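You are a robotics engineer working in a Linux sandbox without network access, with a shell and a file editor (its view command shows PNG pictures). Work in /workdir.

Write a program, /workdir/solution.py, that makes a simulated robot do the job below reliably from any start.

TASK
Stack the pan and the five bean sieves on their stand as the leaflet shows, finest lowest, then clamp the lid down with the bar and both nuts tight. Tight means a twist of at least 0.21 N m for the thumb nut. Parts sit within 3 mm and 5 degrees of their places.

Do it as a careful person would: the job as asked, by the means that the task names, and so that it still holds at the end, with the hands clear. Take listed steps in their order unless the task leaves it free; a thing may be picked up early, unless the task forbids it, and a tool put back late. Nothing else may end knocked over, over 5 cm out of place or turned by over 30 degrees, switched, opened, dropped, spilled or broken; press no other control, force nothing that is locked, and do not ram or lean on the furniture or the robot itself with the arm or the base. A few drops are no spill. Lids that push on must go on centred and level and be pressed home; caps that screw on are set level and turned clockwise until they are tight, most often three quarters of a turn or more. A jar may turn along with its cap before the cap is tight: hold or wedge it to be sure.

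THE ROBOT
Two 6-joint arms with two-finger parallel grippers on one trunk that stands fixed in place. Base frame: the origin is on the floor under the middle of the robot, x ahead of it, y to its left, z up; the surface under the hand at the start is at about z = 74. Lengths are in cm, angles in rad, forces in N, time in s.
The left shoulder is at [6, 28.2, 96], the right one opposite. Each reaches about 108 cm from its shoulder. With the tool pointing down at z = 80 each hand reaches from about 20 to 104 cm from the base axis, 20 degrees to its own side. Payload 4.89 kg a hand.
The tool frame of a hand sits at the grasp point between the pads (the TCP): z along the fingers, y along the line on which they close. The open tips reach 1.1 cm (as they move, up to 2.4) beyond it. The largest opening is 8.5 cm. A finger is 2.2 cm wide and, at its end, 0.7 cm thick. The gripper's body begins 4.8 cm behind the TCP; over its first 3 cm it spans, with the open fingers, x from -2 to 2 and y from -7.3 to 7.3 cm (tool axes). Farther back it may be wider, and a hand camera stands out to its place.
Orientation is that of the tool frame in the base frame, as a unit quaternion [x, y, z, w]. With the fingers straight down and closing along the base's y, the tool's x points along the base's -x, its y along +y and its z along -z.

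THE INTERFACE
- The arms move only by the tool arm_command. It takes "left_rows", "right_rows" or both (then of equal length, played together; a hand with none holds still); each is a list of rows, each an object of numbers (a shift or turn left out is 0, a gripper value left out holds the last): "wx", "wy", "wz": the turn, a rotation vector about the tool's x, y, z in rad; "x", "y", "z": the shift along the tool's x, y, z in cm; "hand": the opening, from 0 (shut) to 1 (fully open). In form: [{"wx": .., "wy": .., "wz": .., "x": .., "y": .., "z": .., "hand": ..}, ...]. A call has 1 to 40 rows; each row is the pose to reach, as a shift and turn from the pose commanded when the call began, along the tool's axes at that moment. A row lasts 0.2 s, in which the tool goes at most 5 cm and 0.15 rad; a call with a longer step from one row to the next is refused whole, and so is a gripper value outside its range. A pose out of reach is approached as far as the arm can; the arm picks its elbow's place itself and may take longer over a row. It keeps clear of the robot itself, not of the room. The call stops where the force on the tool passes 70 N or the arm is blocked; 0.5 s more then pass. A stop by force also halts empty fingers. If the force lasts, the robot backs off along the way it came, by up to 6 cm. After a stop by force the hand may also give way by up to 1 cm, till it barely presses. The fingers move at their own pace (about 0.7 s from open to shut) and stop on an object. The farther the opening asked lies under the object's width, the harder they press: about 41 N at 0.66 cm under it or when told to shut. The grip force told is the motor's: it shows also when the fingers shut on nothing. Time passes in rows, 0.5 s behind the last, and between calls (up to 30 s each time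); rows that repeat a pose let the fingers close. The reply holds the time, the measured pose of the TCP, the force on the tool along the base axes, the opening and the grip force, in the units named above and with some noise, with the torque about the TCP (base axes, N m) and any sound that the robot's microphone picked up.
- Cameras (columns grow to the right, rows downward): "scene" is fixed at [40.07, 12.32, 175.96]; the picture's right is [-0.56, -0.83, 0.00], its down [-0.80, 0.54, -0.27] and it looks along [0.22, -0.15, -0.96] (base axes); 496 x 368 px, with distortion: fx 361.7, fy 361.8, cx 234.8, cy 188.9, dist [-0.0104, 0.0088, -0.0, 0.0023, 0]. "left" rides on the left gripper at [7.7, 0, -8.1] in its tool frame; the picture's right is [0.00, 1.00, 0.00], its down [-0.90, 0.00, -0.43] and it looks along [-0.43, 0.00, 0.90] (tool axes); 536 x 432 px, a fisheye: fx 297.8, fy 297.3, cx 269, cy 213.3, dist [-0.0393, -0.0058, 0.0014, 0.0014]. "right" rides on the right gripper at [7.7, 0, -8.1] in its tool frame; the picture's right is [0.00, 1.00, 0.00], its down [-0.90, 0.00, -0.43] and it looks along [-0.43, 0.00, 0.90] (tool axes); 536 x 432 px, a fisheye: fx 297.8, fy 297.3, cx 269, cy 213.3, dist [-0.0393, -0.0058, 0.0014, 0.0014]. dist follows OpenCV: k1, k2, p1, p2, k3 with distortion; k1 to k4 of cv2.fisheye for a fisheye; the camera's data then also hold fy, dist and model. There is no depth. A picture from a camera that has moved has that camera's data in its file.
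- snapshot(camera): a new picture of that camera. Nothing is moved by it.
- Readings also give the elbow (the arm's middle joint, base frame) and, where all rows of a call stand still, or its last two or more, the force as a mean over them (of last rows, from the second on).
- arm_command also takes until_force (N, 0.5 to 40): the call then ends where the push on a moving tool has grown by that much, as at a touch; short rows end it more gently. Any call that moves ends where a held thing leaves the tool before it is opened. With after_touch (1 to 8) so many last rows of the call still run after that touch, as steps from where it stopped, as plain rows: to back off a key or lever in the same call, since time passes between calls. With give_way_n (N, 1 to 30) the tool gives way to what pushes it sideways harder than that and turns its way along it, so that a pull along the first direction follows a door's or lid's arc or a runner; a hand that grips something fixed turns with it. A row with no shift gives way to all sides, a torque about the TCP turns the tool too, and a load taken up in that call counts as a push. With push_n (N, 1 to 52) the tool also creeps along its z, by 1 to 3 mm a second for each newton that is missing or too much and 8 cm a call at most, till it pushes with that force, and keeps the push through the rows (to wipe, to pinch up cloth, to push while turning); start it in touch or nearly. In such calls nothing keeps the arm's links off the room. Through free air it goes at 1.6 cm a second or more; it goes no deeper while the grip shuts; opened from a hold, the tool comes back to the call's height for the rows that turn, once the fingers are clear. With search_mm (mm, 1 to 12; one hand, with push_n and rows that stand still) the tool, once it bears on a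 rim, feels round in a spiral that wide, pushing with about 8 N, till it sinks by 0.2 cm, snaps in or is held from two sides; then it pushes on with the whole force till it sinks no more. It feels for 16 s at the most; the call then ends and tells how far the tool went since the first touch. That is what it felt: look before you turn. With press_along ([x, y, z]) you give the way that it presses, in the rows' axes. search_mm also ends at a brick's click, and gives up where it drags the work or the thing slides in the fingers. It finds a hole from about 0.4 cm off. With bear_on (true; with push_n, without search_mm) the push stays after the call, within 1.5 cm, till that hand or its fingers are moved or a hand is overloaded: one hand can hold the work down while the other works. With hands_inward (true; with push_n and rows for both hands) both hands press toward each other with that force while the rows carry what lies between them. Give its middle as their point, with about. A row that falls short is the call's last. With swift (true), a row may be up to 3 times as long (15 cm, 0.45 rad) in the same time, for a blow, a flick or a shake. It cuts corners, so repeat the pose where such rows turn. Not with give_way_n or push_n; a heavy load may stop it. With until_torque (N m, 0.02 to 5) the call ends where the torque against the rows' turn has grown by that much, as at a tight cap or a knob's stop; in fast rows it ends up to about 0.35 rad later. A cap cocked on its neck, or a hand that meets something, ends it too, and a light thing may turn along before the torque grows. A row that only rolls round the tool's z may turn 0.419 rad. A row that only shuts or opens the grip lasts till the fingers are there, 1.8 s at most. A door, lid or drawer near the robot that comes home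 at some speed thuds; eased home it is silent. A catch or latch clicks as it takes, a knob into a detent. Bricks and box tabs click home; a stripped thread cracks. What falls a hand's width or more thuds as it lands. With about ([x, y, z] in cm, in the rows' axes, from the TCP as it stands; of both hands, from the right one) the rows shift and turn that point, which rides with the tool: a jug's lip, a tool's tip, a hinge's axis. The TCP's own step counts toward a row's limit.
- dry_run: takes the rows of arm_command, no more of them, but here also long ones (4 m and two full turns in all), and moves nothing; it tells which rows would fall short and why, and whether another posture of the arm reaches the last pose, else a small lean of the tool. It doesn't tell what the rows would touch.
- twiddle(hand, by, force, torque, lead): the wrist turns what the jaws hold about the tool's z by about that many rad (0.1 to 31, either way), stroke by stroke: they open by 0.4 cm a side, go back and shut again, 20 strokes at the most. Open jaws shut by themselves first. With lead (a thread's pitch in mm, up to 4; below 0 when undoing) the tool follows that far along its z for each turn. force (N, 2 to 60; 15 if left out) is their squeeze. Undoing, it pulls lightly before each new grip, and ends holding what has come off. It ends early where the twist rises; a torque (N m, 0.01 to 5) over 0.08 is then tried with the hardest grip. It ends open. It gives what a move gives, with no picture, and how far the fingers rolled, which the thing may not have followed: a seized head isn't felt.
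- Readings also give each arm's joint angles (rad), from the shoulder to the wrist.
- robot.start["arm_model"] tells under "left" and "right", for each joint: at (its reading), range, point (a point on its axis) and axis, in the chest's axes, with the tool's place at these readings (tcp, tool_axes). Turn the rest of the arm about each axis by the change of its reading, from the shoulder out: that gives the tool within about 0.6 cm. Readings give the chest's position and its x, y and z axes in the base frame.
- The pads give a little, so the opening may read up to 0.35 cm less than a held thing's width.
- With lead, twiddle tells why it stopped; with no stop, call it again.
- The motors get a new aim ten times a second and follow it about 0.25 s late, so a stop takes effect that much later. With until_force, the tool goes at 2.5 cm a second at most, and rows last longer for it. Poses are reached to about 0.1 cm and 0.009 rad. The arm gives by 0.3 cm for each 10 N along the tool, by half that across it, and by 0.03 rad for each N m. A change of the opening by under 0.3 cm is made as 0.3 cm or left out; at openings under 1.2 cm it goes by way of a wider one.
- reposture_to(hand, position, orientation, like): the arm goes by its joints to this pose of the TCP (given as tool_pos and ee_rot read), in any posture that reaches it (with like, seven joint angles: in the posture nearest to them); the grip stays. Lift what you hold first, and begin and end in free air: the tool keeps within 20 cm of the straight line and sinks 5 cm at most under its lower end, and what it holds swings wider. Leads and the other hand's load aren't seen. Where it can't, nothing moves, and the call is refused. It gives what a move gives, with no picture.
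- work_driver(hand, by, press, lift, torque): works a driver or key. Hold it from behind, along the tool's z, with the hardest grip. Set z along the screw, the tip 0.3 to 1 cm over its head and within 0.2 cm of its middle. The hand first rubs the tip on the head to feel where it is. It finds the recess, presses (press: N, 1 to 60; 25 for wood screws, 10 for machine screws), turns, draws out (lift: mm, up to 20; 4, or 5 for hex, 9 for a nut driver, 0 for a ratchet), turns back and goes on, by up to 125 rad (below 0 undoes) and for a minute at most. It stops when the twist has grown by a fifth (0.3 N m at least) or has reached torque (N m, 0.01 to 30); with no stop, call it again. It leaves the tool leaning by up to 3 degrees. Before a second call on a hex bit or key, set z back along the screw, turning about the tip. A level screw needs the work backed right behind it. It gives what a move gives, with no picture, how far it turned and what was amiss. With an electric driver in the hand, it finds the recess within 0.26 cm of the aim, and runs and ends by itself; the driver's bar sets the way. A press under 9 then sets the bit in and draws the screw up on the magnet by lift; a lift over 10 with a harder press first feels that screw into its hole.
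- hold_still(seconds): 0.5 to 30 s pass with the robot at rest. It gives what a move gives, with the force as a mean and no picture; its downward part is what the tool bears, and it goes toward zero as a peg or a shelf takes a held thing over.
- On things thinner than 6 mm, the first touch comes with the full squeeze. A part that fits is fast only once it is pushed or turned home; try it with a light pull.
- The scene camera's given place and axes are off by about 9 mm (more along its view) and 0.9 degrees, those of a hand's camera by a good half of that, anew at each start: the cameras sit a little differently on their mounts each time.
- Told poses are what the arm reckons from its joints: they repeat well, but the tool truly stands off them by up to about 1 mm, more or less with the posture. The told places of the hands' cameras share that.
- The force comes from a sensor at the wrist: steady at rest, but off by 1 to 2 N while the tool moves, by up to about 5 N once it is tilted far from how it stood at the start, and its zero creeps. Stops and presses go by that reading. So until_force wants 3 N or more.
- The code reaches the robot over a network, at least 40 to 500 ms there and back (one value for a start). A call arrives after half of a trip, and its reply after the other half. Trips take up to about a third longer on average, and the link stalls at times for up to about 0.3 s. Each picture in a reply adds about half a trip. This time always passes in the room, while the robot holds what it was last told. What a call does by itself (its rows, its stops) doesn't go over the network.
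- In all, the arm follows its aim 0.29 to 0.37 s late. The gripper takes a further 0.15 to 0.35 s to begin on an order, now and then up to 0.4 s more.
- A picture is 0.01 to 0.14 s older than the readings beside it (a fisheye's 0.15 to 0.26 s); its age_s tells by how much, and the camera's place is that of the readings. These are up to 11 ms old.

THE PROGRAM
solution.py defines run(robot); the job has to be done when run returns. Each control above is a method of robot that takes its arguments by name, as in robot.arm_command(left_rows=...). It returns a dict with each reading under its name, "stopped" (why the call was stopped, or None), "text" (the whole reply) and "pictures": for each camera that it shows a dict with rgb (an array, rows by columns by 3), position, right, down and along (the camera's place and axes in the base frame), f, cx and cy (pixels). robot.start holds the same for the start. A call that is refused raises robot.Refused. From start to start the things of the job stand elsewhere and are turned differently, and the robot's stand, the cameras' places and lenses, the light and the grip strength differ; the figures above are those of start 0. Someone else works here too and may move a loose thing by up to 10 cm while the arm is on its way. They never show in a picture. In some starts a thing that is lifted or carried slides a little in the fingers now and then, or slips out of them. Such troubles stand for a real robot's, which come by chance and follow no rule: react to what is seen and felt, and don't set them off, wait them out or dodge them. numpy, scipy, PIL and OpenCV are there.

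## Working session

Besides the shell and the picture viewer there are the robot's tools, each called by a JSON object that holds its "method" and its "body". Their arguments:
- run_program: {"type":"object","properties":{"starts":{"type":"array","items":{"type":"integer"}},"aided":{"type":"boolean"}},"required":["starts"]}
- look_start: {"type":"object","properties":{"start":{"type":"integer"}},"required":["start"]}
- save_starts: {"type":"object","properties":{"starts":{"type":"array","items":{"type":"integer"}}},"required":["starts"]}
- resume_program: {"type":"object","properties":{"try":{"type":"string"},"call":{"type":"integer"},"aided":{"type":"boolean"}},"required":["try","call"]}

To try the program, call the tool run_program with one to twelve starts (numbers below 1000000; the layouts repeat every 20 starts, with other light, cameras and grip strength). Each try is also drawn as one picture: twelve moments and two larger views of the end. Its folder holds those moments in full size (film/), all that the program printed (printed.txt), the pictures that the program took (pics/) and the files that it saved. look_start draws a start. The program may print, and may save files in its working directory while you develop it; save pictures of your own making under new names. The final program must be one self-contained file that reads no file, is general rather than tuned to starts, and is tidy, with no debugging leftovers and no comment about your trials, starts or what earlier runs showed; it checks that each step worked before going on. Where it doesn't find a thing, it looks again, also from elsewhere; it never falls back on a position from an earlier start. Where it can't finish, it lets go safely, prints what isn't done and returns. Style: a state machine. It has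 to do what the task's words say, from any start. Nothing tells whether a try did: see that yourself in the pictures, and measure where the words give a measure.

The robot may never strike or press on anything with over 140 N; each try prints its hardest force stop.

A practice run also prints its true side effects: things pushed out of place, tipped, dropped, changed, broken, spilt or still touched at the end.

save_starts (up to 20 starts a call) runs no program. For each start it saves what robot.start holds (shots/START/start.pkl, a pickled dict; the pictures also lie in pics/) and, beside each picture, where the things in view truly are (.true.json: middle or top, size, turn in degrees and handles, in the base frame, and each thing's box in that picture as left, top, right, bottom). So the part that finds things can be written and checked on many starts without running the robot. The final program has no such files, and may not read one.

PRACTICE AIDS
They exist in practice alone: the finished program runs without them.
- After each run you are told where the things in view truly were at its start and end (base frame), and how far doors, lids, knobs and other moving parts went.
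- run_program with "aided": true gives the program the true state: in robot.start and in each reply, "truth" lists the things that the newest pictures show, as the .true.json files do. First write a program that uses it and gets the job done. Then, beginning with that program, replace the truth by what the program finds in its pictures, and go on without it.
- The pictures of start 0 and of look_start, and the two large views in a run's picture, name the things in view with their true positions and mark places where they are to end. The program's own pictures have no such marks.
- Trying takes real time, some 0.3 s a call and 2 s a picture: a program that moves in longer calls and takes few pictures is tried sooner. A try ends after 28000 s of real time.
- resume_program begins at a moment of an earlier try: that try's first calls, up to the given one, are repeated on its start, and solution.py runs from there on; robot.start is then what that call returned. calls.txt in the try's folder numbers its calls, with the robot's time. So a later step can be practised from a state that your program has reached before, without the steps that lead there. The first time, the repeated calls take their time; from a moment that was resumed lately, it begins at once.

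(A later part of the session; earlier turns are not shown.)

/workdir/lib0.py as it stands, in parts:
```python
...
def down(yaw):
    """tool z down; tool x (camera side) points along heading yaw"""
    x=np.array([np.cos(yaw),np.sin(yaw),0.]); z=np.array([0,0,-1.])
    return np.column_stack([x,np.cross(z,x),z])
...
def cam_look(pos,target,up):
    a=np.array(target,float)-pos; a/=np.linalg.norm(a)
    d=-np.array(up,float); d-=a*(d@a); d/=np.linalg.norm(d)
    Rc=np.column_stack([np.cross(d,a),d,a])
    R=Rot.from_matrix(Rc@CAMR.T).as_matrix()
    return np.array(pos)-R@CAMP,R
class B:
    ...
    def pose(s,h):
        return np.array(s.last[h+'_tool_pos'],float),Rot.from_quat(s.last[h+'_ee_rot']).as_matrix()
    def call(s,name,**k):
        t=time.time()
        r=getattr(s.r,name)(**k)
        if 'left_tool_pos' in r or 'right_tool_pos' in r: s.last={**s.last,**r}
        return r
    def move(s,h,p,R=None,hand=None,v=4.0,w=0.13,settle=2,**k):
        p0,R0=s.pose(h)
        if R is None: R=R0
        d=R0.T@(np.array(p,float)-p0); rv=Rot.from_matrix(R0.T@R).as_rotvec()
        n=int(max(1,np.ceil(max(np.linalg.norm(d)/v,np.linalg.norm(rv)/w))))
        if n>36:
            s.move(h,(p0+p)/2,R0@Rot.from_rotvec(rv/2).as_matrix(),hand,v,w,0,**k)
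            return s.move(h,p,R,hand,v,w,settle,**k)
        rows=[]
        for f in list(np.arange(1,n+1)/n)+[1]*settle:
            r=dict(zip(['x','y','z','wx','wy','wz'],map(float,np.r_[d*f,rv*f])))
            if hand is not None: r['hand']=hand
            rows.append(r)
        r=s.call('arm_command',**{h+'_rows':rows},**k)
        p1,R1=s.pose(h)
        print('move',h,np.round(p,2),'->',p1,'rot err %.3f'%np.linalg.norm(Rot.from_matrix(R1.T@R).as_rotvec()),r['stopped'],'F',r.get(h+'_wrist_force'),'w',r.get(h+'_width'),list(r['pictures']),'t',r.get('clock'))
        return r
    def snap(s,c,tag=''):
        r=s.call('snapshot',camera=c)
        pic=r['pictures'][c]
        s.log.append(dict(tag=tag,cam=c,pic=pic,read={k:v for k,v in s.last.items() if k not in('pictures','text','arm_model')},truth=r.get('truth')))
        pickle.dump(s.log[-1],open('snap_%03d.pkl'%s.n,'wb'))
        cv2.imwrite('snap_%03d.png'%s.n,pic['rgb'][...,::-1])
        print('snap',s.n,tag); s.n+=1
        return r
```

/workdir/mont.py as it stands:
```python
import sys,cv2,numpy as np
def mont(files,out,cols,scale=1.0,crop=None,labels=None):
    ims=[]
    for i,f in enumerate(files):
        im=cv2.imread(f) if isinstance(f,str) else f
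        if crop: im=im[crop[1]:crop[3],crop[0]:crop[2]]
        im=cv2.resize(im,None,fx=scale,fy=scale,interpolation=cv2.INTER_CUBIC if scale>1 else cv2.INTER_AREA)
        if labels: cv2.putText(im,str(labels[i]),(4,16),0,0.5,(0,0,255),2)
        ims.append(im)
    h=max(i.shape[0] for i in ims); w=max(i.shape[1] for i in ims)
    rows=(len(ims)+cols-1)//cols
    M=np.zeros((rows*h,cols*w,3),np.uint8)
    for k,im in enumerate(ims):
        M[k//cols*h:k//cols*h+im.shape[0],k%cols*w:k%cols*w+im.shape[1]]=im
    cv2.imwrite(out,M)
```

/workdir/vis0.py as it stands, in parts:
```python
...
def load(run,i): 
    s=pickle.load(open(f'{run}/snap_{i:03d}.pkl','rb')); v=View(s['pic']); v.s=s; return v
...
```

View /workdir/v/a.png

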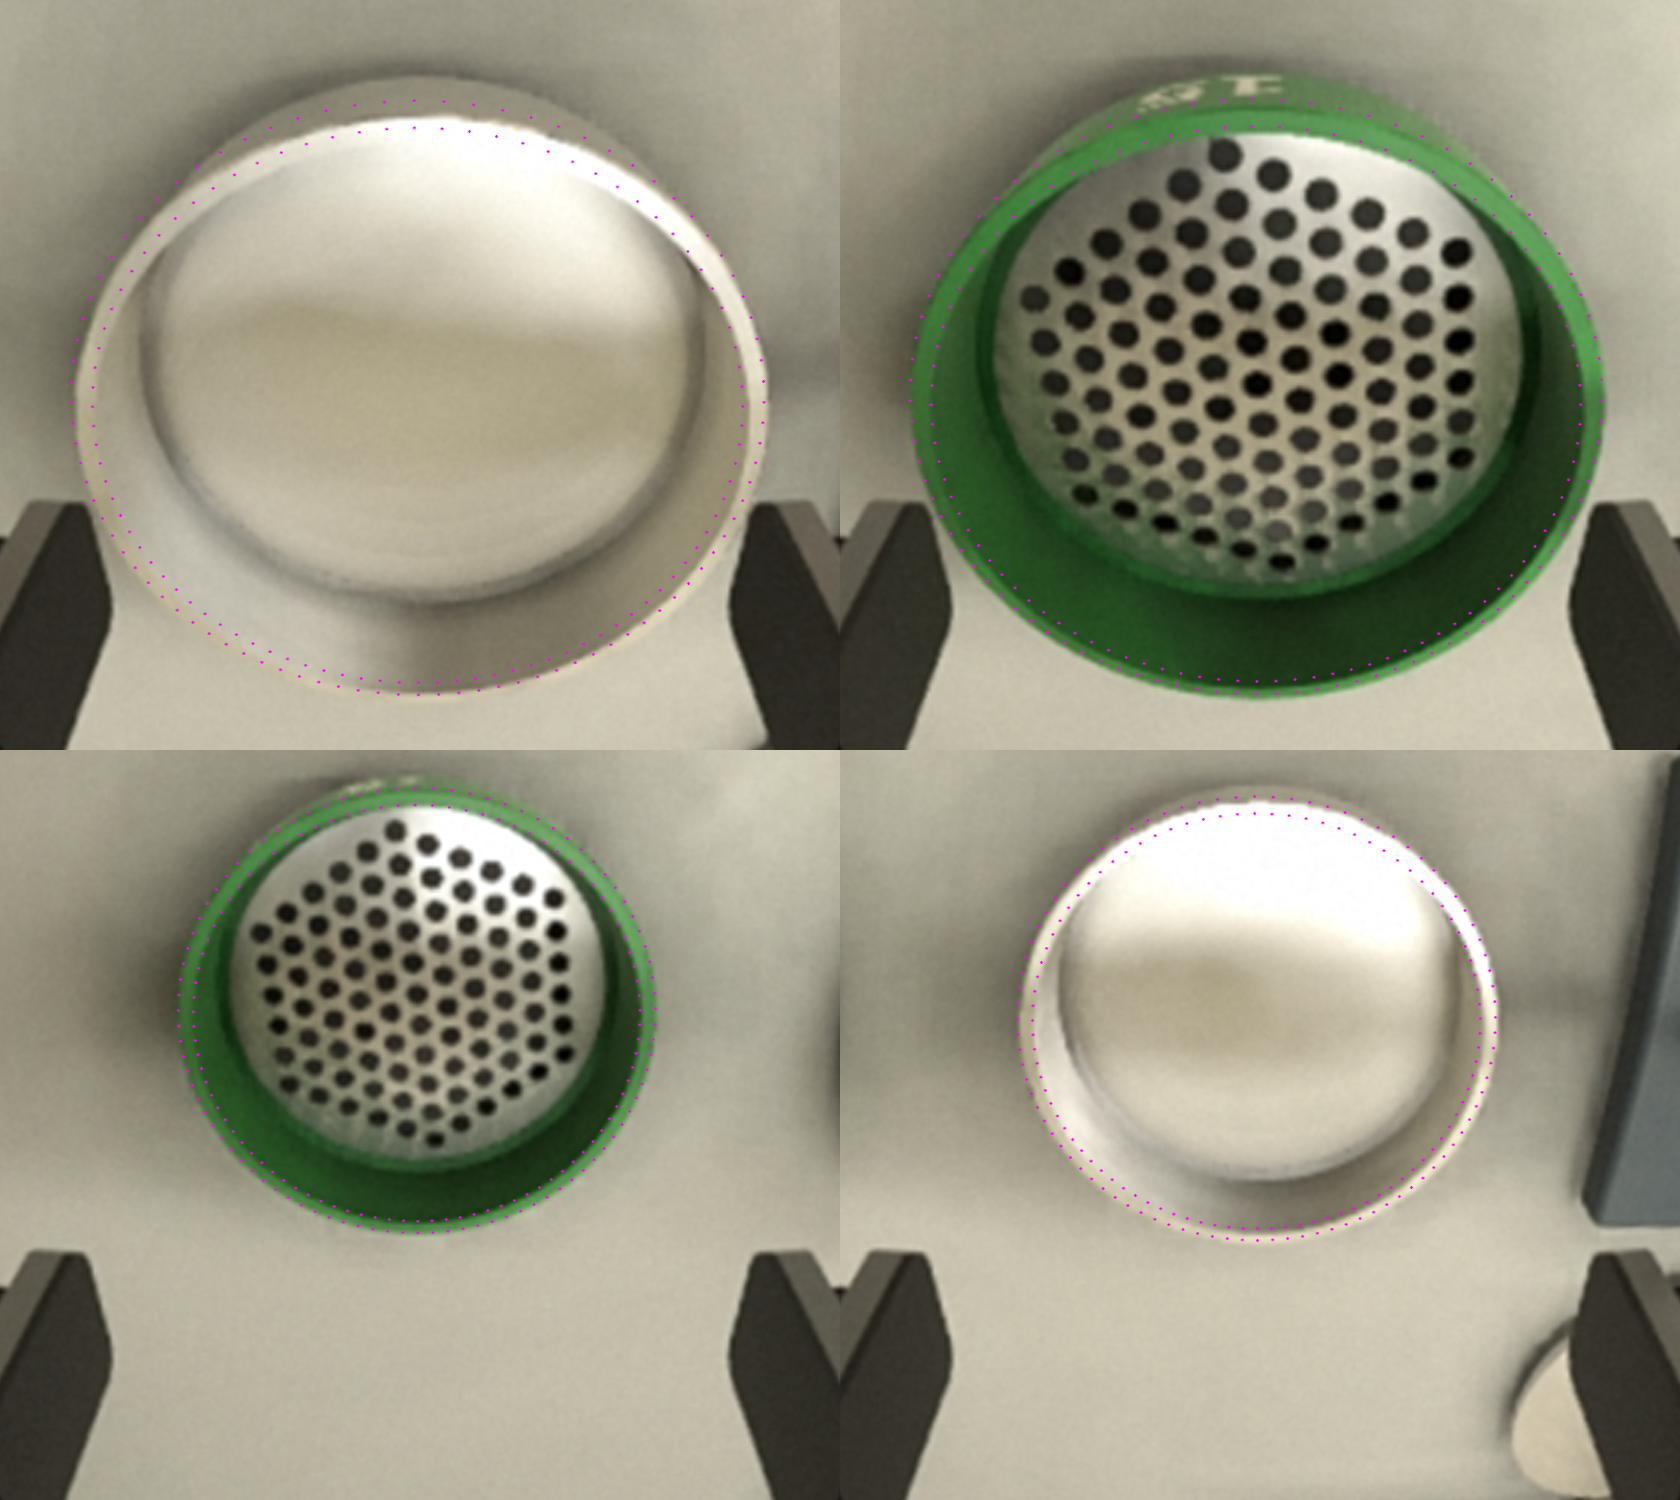

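```bash
cd /workdir; python3 - <<'E'
from vis0 import *
np.set_printoptions(suppress=True,linewidth=200)
for i in range(0,16):
    v=load('runs/003_start0',i); r=v.s['read']
    R=Rot.from_quat(r['right_ee_rot']).as_matrix(); p=np.array(r['right_tool_pos'])
    print(i,np.round(R.T@(v.p0-p),3),np.round(Rot.from_matrix(R.T@v.R0).as_rotvec(),4),v.s['pic']['age_s'])
print(R.T@v.R0)
E
```

```text
0 [ 7.677 -0.036 -8.201] [-0.348  -0.3473  1.5422] 0.175
1 [ 7.703 -0.047 -8.19 ] [-0.3483 -0.3497  1.5417] 0.181
2 [ 7.674 -0.046 -8.175] [-0.3487 -0.3479  1.5422] 0.183
3 [ 7.674 -0.056 -8.205] [-0.3474 -0.348   1.5422] 0.176
4 [ 7.685 -0.044 -8.139] [-0.3499 -0.3489  1.542 ] 0.195
5 [ 7.667 -0.043 -8.201] [-0.3479 -0.3469  1.5431] 0.176
6 [ 7.694 -0.077 -8.166] [-0.3478 -0.3479  1.5428] 0.194
7 [ 7.683 -0.053 -8.229] [-0.3495 -0.3488  1.5429] 0.165
8 [ 7.684 -0.077 -8.176] [-0.3476 -0.3486  1.5428] 0.182
9 [ 7.704 -0.053 -8.176] [-0.3473 -0.3488  1.541 ] 0.176
10 [ 7.723 -0.083 -8.179] [-0.3496 -0.3493  1.5428] 0.193
11 [ 7.696 -0.053 -8.184] [-0.3488 -0.3476  1.5431] 0.178
12 [ 7.704 -0.057 -8.176] [-0.3483 -0.3491  1.5427] 0.173
13 [ 7.694 -0.047 -8.196] [-0.3477 -0.3492  1.5425] 0.192
14 [ 7.656 -0.093 -8.184] [-0.349  -0.3475  1.543 ] 0.176
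15 [ 7.738  0.073 -8.18 ] [-0.348  -0.3495  1.5424] 0.183
[[-0.00007299 -0.90274111 -0.43018425]
 [ 0.99999957  0.00033234 -0.00086709]
 [ 0.00092572 -0.43018413  0.90274069]]
```

```bash
cd /workdir; python3 - <<'E'
s=open('lib0.py').read()
s=s.replace("n=int(max(1,np.ceil(max(np.linalg.norm(d)/v,np.linalg.norm(rv)/w))))","n=int(max(2,np.ceil(1.5*max(np.linalg.norm(d)/v,np.linalg.norm(rv)/w))))")
s=s.replace("for f in list(np.arange(1,n+1)/n)+[1]*settle:","u=np.arange(1,n+1)/n\n        for f in list(u*u*(3-2*u))+[1]*settle:")
s=s.replace("    def snap(s,c,tag=''):\n","""    def grip(s,h,w,n=5):
        r=s.call('arm_command',**{h+'_rows':[dict(hand=w/8.5)]*n})
        print('grip',h,w,'->',r[h+'_width'],r[h+'_gripper_force'],r[h+'_wrist_force'],r[h+'_tool_pos']); return r
    def truth(s,name,near=None):
        c=[t for t in s.last['truth'] if name in t['name']] if isinstance(s.last['truth'],list) else [t for t in s.last['truth']['things'] if name in t['name']]
        if near is not None: c.sort(key=lambda t:np.linalg.norm(np.array(t['centre'][:2])-near[:2]))
        return c[0] if c else None
    def snap(s,c,tag='',wait=0.8):
        if wait: s.call('hold_still',seconds=wait)
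""")
s=s.replace("        pic=r['pictures'][c]\n","        pic=r['pictures'][c]; s.last['truth']=r.get('truth')\n")
open('lib0.py','w').write(s)
E
cat lib0.py > solution.py; cat >> solution.py <<'E'
def run(robot):
    b=B(robot); h='right'; pi=np.pi
    print(robot.start['truth'])
    b.move(h,[67,-45,95],down(pi),settle=0)
    for i in range(6):
        r=b.call('hold_still',seconds=0.5); print(r['clock'],r['right_tool_pos'],r['right_ee_rot'])
    def top(h,p,tag,yaw=pi,tilt=(0,0,0)):
        b.move(h,p,down(yaw)@Rot.from_rotvec(tilt).as_matrix()); b.snap(h,tag)
    for yaw in [pi,pi/2,0.3,pi/2,pi,1.5*pi,2*pi-0.3,1.5*pi,pi]:
        top(h,[67.2,-45.9,92 if b.n<5 else 82],'cal',yaw)
    top(h,[67.2,-45.9,86],'cal',pi,(0.3,0,0)); top(h,[67.2,-45.9,86],'cal',pi,(-0.3,0,0)); top(h,[67.2,-45.9,86],'cal',pi,(0,0.3,0)); top(h,[67.2,-45.9,86],'cal',pi,(0,-0.3,0))
    # left: side view spot
    p,R=cam_look(np.array([48.,8,102]),[48,-14,102],[0,0,1]); print(p)
    b.move('left',[59,28,110]); b.move('left',[p[0],p[1]+5,108],R); b.move('left',p+[0,0,0],R)
    def show(off):
        b.move(h,[*b.pose(h)[0][:2],104]); b.move(h,[48+off[0],-17+off[1],104+off[2]],down(pi/2 if off[0] else pi)); b.snap('left','side'); b.snap(h,'held',0)
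        print(b.last['truth'])
    # pan
    c=np.array([68.4,-28.6,0]); g=c+[-5.2,0,78.0]
    b.move(h,[67,-45,95],down(pi)); b.move(h,g+[0,0,8],down(pi/2),hand=2.2/8.5); b.snap(h,'pre')
    b.move(h,g,v=2); b.snap(h,'at'); b.grip(h,0); b.snap(h,'grip'); b.move(h,g+[0,0,5]); b.snap(h,'lift')
    b.move(h,[50,-30,86]); show([-5.2,0,0])
    # onto the stand
    yaw=np.radians(-94+180); vv=np.array([-np.sin(yaw),np.cos(yaw),0]); s=np.array([69,-9,0.])
    b.move(h,[55,-14,104]); b.move(h,s+5.2*vv+[0,0,104],down(yaw)); b.snap(h,'over'); b.move(h,s+5.2*vv+[0,0,88]); b.snap(h,'over'); b.move(h,s+5.2*vv+[0,0,82]); b.snap(h,'over')
    r=b.move(h,s+5.2*vv+[0,0,78.5],v=0.3,until_force=5); print(r['text']); b.snap(h,'down'); print(b.truth('pan'))
    b.grip(h,2.2); b.move(h,s+5.2*vv+[0,0,88]); b.snap(h,'after'); print(b.truth('pan'))
    b.move(h,s+5.2*vv+[0,0,104]);
    # green
    c=np.array([67.2,-45.9,0]); g=c+[-5.2,0,78.0]
    b.move(h,g+[0,0,25],down(pi/2)); b.move(h,g+[0,0,8]); b.snap(h,'pre')
    b.move(h,g,v=2); b.grip(h,0); b.snap(h,'grip'); b.move(h,g+[0,0,5]); b.snap(h,'lift')
    b.move(h,[50,-30,86]); show([-5.2,0,0])
    b.move(h,[55,-14,104]); b.move(h,s+5.2*vv+[0,0,104],down(yaw)); b.snap(h,'over'); b.move(h,s+5.2*vv+[0,0,92]); b.snap(h,'over'); b.move(h,s+5.2*vv+[0,0,85]); b.snap(h,'over')
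    r=b.move(h,s+5.2*vv+[0,0,81.5],v=0.3,until_force=5); print(r['text']); b.snap(h,'down'); print(b.truth('green'))
    b.grip(h,2.2); b.move(h,s+5.2*vv+[0,0,91]); b.snap(h,'after'); print(b.truth('green'))
    b.move(h,s+5.2*vv+[0,0,104]);
    # lid
    g=np.array([83.5,-14.5,78.1])
    b.move(h,g+[0,0,26],down(pi),hand=4/8.5); b.move(h,g+[0,0,12],down(pi*1.25),v=2); b.snap(h,'lid'); b.move(h,g+[0,0,4],v=2); b.snap(h,'lid')
    b.move(h,g,v=2); b.grip(h,0); b.snap(h,'grip'); b.move(h,g+[0,0,5]); b.snap(h,'lift')
    show([0,0,0])
    b.move(h,s+[0,0,104],down(yaw+pi/2)); b.move(h,s+[0,0,90]); b.snap(h,'over')
    r=b.move(h,s+[0,0,84],v=0.3,until_force=5); print(r['text']); b.snap(h,'down'); print(b.truth('lid'))
    b.grip(h,4); b.move(h,s+[0,0,95]); b.snap(h,'after'); print(b.truth('lid'))
    b.move(h,s+[0,0,106]); b.move(h,[55,-35,106])
    # rod tip from the side
    p,R=cam_look(np.array([66.,12,99]),[68.5,-1.5,92],[0,0,1]); print(p)
    b.move('left',[50,10,106]); b.move('left',[p[0],p[1]+3,104],R); b.move('left',p+[0,3,0],R); b.snap('left','rod')
E
```

```text
(no output)
```

{"method": "run_program", "body": {"starts": [0], "aided": true}}

```text
start 0: the program ran to its end; ended at 261 s after 158 calls; force stops 0; side effects: none; picture: runs/004_start0/film.png
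truly, at the start (base frame, cm): sieve stand middle [69.0, -9.0, 85.1], turned -94.0 degrees; silver catch pan middle [68.4, -28.6, 75.8], turned -66.0 degrees; blue sieve middle [71.1, 17.8, 75.8], turned -76.0 degrees; green sieve middle [67.2, -45.9, 75.8], turned 7.0 degrees; yellow sieve middle [85.7, 20.8, 75.8], turned 83.0 degrees; orange sieve middle [83.5, 1.5, 75.8], turned -90.0 degrees; red sieve middle [55.0, 14.6, 75.8], turned 119.0 degrees; sieve lid middle [83.5, -14.5, 75.7], turned 90.0 degrees; black clamp bar middle [57.6, -13.5, 74.6], turned -89.0 degrees; thumb nut middle [53.2, 0.8, 74.8], turned -151.0 degrees; thumb nut middle [41.5, -21.6, 74.8], turned 88.0 degrees; cork stopper middle [65.5, 30.0, 75.1], turned 90.0 degrees; cork stopper middle [65.5, 36.8, 75.1], turned 90.0 degrees; cork stopper middle [72.3, 30.0, 75.1], turned 90.0 degrees; cork stopper middle [72.3, 36.8, 75.1], turned 90.0 degrees; cork stopper middle [79.1, 30.0, 75.1], turned 90.0 degrees
truly, at the end (base frame, cm): sieve stand middle [69.0, -9.0, 85.1], turned -94.0 degrees; silver catch pan middle [68.9, -9.0, 77.8], turned -70.0 degrees; blue sieve middle [71.1, 17.8, 75.8], turned -76.0 degrees; green sieve middle [68.9, -9.0, 80.6], turned 3.0 degrees; yellow sieve middle [85.7, 20.8, 75.8], turned 83.0 degrees; orange sieve middle [83.5, 1.5, 75.8], turned -90.0 degrees; red sieve middle [55.0, 14.6, 75.8], turned 119.0 degrees; sieve lid middle [69.0, -9.0, 83.3], turned 41.0 degrees; black clamp bar middle [57.6, -13.5, 74.6], turned -89.0 degrees; thumb nut middle [53.2, 0.8, 74.8], turned -151.0 degrees; thumb nut middle [41.5, -21.6, 74.8], turned 88.0 degrees; cork stopper middle [65.5, 30.0, 75.1], turned 90.0 degrees; cork stopper middle [72.3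, 30.0, 75.1], turned 90.0 degrees; cork stopper middle [79.1, 30.0, 75.1], turned 90.0 degrees; cork stopper middle [65.5, 36.8, 75.1], turned 90.0 degrees; cork stopper middle [72.3, 36.8, 75.1], turned 90.0 degrees
move right [ 69.  -9. 104.] -> [ 68.96  -8.98 103.94] rot err 0.005 None F [-0.8, -0.4, -0.7] w 1.79 [] t 231.7
move right [69. -9. 90.] -> [69.04 -9.06 90.01] rot err 0.000 None F [-0.5, -0.1, -0.9] w 1.79 [] t 234.1
snap 40 over
move right [69. -9. 84.] -> [69.01 -8.99 85.74] rot err 0.004 stopped in row 23 (right hand): the force on the tool changed by as much as was asked; the commanded pose now lies on the row's line, as far along as the tool got F [-0.8, -0.3, 1.4] w 1.79 [] t 240.9
clock: 240.9
left_tool_pos: [47.98, -2.64, 98.51]
left_ee_rot: [0.377, -0.378, 0.598, 0.598]
left_wrist_force: [-0.3, -0.5, 0.7]
left_torque: [0.07, 0.09, 0.1]
left_width: 8.51
left_gripper_force: 0.2
left_joint angles: [0.213, 1.016, 0.0, 1.623, -0.92, 0.49, -2.037]
left_elbow: [41.21, 33.71, 118.4]
right_tool_pos: [69.01, -8.99, 85.74]
right_ee_rot: [0.034, 0.999, 0.0, 0.0]
right_wrist_force: [-0.8, -0.3, 1.4]
right_torque: [0.03, -0.13, -0.01]
right_width: 1.79
right_gripper_force: 40.4
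right_joint angles: [0.293, 0.656, 0.0, 1.442, 2.098, 1.571, 0.361]
right_elbow: [30.62, -33.81, 129.7]
right joints allow a turn about the tool's z of: [2.618, -3.316]
chest position: [-0.01, 0.0, 96.0]
chest axes: [[1.0, 0.0, 0.0], [0.0, 1.0, 0.0], [0.0, 0.0, 1.0]]
stops so far: 1
stopped in row 23 (right hand): the force on the tool changed by as much as was asked; the commanded pose now lies on the row's line, as far along as the tool got
snap 41 down
{'name': 'sieve lid', 'centre': [69.0, -9.0, 83.4], 'size': [10.7, 10.7, 3.5], 'yaw': 41.0, 'tilt': 0, 'foot_top_z': [81.6, 85.1]}
grip right 4 -> 3.95 0.1 [-0.5, 0.0, 0.5] [69.01, -8.99, 85.74]
move right [69. -9. 95.] -> [68.97 -9.07 94.95] rot err 0.002 None F [-0.2, -0.3, -0.3] w 3.95 [] t 246.6
snap 42 after
{'name': 'sieve lid', 'centre': [69.0, -9.0, 83.3], 'size': [10.7, 10.7, 3.5], 'yaw': 41.0, 'tilt': 0, 'foot_top_z': [81.6, 85.1]}
move right [ 69.  -9. 106.] -> [ 69.02  -8.99 106.01] rot err 0.002 None F [-0.5, -0.4, -0.3] w 3.95 [] t 250.4
move right [ 55 -35 106] -> [ 54.94 -35.   106.05] rot err 0.003 None F [-0.1, -0.3, 0.5] w 3.95 [] t 254.1
[67.43654626  4.24265019 91.08420195]
move left [ 50  10 106] -> [ 50.    10.02 106.04] rot err 0.002 None F [-0.4, 0.1, 0.0] w 8.51 [] t 256.5
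move left [ 67.44   7.24 104.  ] -> [ 61.22   8.33 104.67] rot err 0.183 None F [-0.6, -0.5, 1.1] w 8.51 [] t 258.4
move left [67.44  7.24 91.08] -> [ 62.02   8.38 102.82] rot err 0.174 None F [-0.5, -0.8, 0.1] w 8.51 [] t 259.6
snap 43 rod
```

```bash
cd /workdir; grep -v "^left_\|^right_\|^chest\|^\[{" runs/004_start0/printed.txt | cut -c1-260 | grep -v "^move.*None" ; python3 -c "
from mont import *
d='runs/004_start0/snap_%03d.png'
mont([d%i for i in range(13,25)],'v/a.png',4,labels=range(13,25),scale=0.9)
mont([d%i for i in range(25,37)],'v/b.png',4,labels=range(25,37),scale=0.9)
mont([d%i for i in range(37,44)],'v/c.png',4,labels=range(37,44),scale=0.9)
"
```

```text
3.5 [67.02, -45.02, 95.0] [0.0, 1.0, 0.001, 0.0]
4.6 [67.02, -45.03, 95.0] [0.0, 1.0, 0.001, 0.0]
5.7 [67.02, -45.03, 95.0] [0.0, 1.0, 0.001, 0.0]
6.8 [67.02, -45.02, 95.0] [0.0, 1.0, 0.001, 0.0]
8.0 [67.02, -45.02, 95.0] [0.0, 1.0, 0.001, 0.0]
9.1 [67.02, -45.03, 95.0] [0.0, 1.0, 0.001, 0.0]
snap 0 cal
snap 1 cal
snap 2 cal
snap 3 cal
snap 4 cal
snap 5 cal
snap 6 cal
snap 7 cal
snap 8 cal
snap 9 cal
move right [ 67.2 -45.9  86. ] -> [ 67.11 -45.73  86.  ] rot err 0.084 stopped in row 8 (right hand): the arm was blocked (forearm on something outside); the commanded pose is now the measured one F [-0.5, 0.1, 0.3] w 8.51 [] t 67.1
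snap 10 cal
snap 11 cal
snap 12 cal
[48.         -2.62395708 98.53134954]
snap 13 pre
snap 14 at
grip right 0 -> 0.45 37.4 [0.0, 0.0, 0.5] [63.17, -28.57, 78.02]
snap 15 grip
snap 16 lift
snap 17 side
snap 18 held
snap 19 over
snap 20 over
snap 21 over
move right [63.81 -8.64 78.5 ] -> [63.87 -8.61 80.04] rot err 0.004 stopped in row 13 (right hand): the force on the tool changed by as much as was asked; the commanded pose now lies on the row's line, as far along as the tool got F [0.3, 0.0, 0.8] w 0.45 [] t
clock: 133.2
right joints allow a turn about the tool's z of: [1.047, -4.887]
stops so far: 1
stopped in row 13 (right hand): the force on the tool changed by as much as was asked; the commanded pose now lies on the row's line, as far along as the tool got
snap 22 down
{'name': 'silver catch pan', 'centre': [68.9, -9.0, 77.8], 'size': [10.7, 10.7, 3.6], 'yaw': -70.0, 'tilt': 0, 'foot_top_z': [76.0, 79.6]}
grip right 2.2 -> 2.21 0.0 [-0.3, 0.0, 0.3] [63.81, -8.67, 80.03]
snap 23 after
{'name': 'silver catch pan', 'centre': [68.9, -9.0, 77.8], 'size': [10.7, 10.7, 3.6], 'yaw': -70.0, 'tilt': 0, 'foot_top_z': [76.0, 79.6]}
snap 24 pre
grip right 0 -> 0.45 37.1 [-0.7, -0.8, 2.4] [62.02, -45.91, 78.03]
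snap 25 grip
snap 26 lift
snap 27 side
snap 28 held
snap 29 over
snap 30 over
snap 31 over
move right [63.81 -8.64 81.5 ] -> [63.82 -8.63 82.86] rot err 0.003 stopped in row 13 (right hand): the force on the tool changed by as much as was asked; the commanded pose now lies on the row's line, as far along as the tool got F [0.3, -0.3, 0.6] w 0.45 [] 
clock: 187.3
right joints allow a turn about the tool's z of: [1.047, -4.887]
stops so far: 1
stopped in row 13 (right hand): the force on the tool changed by as much as was asked; the commanded pose now lies on the row's line, as far along as the tool got
snap 32 down
{'name': 'green sieve', 'centre': [68.9, -9.0, 80.6], 'size': [10.7, 10.7, 3.6], 'yaw': 3.0, 'tilt': 0, 'foot_top_z': [78.8, 82.4]}
grip right 2.2 -> 2.21 0.0 [-0.2, -0.3, 0.4] [63.81, -8.63, 82.86]
snap 33 after
{'name': 'green sieve', 'centre': [68.9, -9.0, 80.6], 'size': [10.7, 10.7, 3.6], 'yaw': 3.0, 'tilt': 0, 'foot_top_z': [78.8, 82.4]}
snap 34 lid
snap 35 lid
grip right 0 -> 1.79 41.1 [0.2, 0.0, 0.3] [83.55, -14.5, 78.15]
snap 36 grip
snap 37 lift
snap 38 side
snap 39 held
snap 40 over
move right [69. -9. 84.] -> [69.01 -8.99 85.74] rot err 0.004 stopped in row 23 (right hand): the force on the tool changed by as much as was asked; the commanded pose now lies on the row's line, as far along as the tool got F [-0.8, -0.3, 1.4] w 1.79 [] t 240
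clock: 240.9
right joints allow a turn about the tool's z of: [2.618, -3.316]
stops so far: 1
stopped in row 23 (right hand): the force on the tool changed by as much as was asked; the commanded pose now lies on the row's line, as far along as the tool got
snap 41 down
{'name': 'sieve lid', 'centre': [69.0, -9.0, 83.4], 'size': [10.7, 10.7, 3.5], 'yaw': 41.0, 'tilt': 0, 'foot_top_z': [81.6, 85.1]}
grip right 4 -> 3.95 0.1 [-0.5, 0.0, 0.5] [69.01, -8.99, 85.74]
snap 42 after
{'name': 'sieve lid', 'centre': [69.0, -9.0, 83.3], 'size': [10.7, 10.7, 3.5], 'yaw': 41.0, 'tilt': 0, 'foot_top_z': [81.6, 85.1]}
[67.43654626  4.24265019 91.08420195]
snap 43 rod
```

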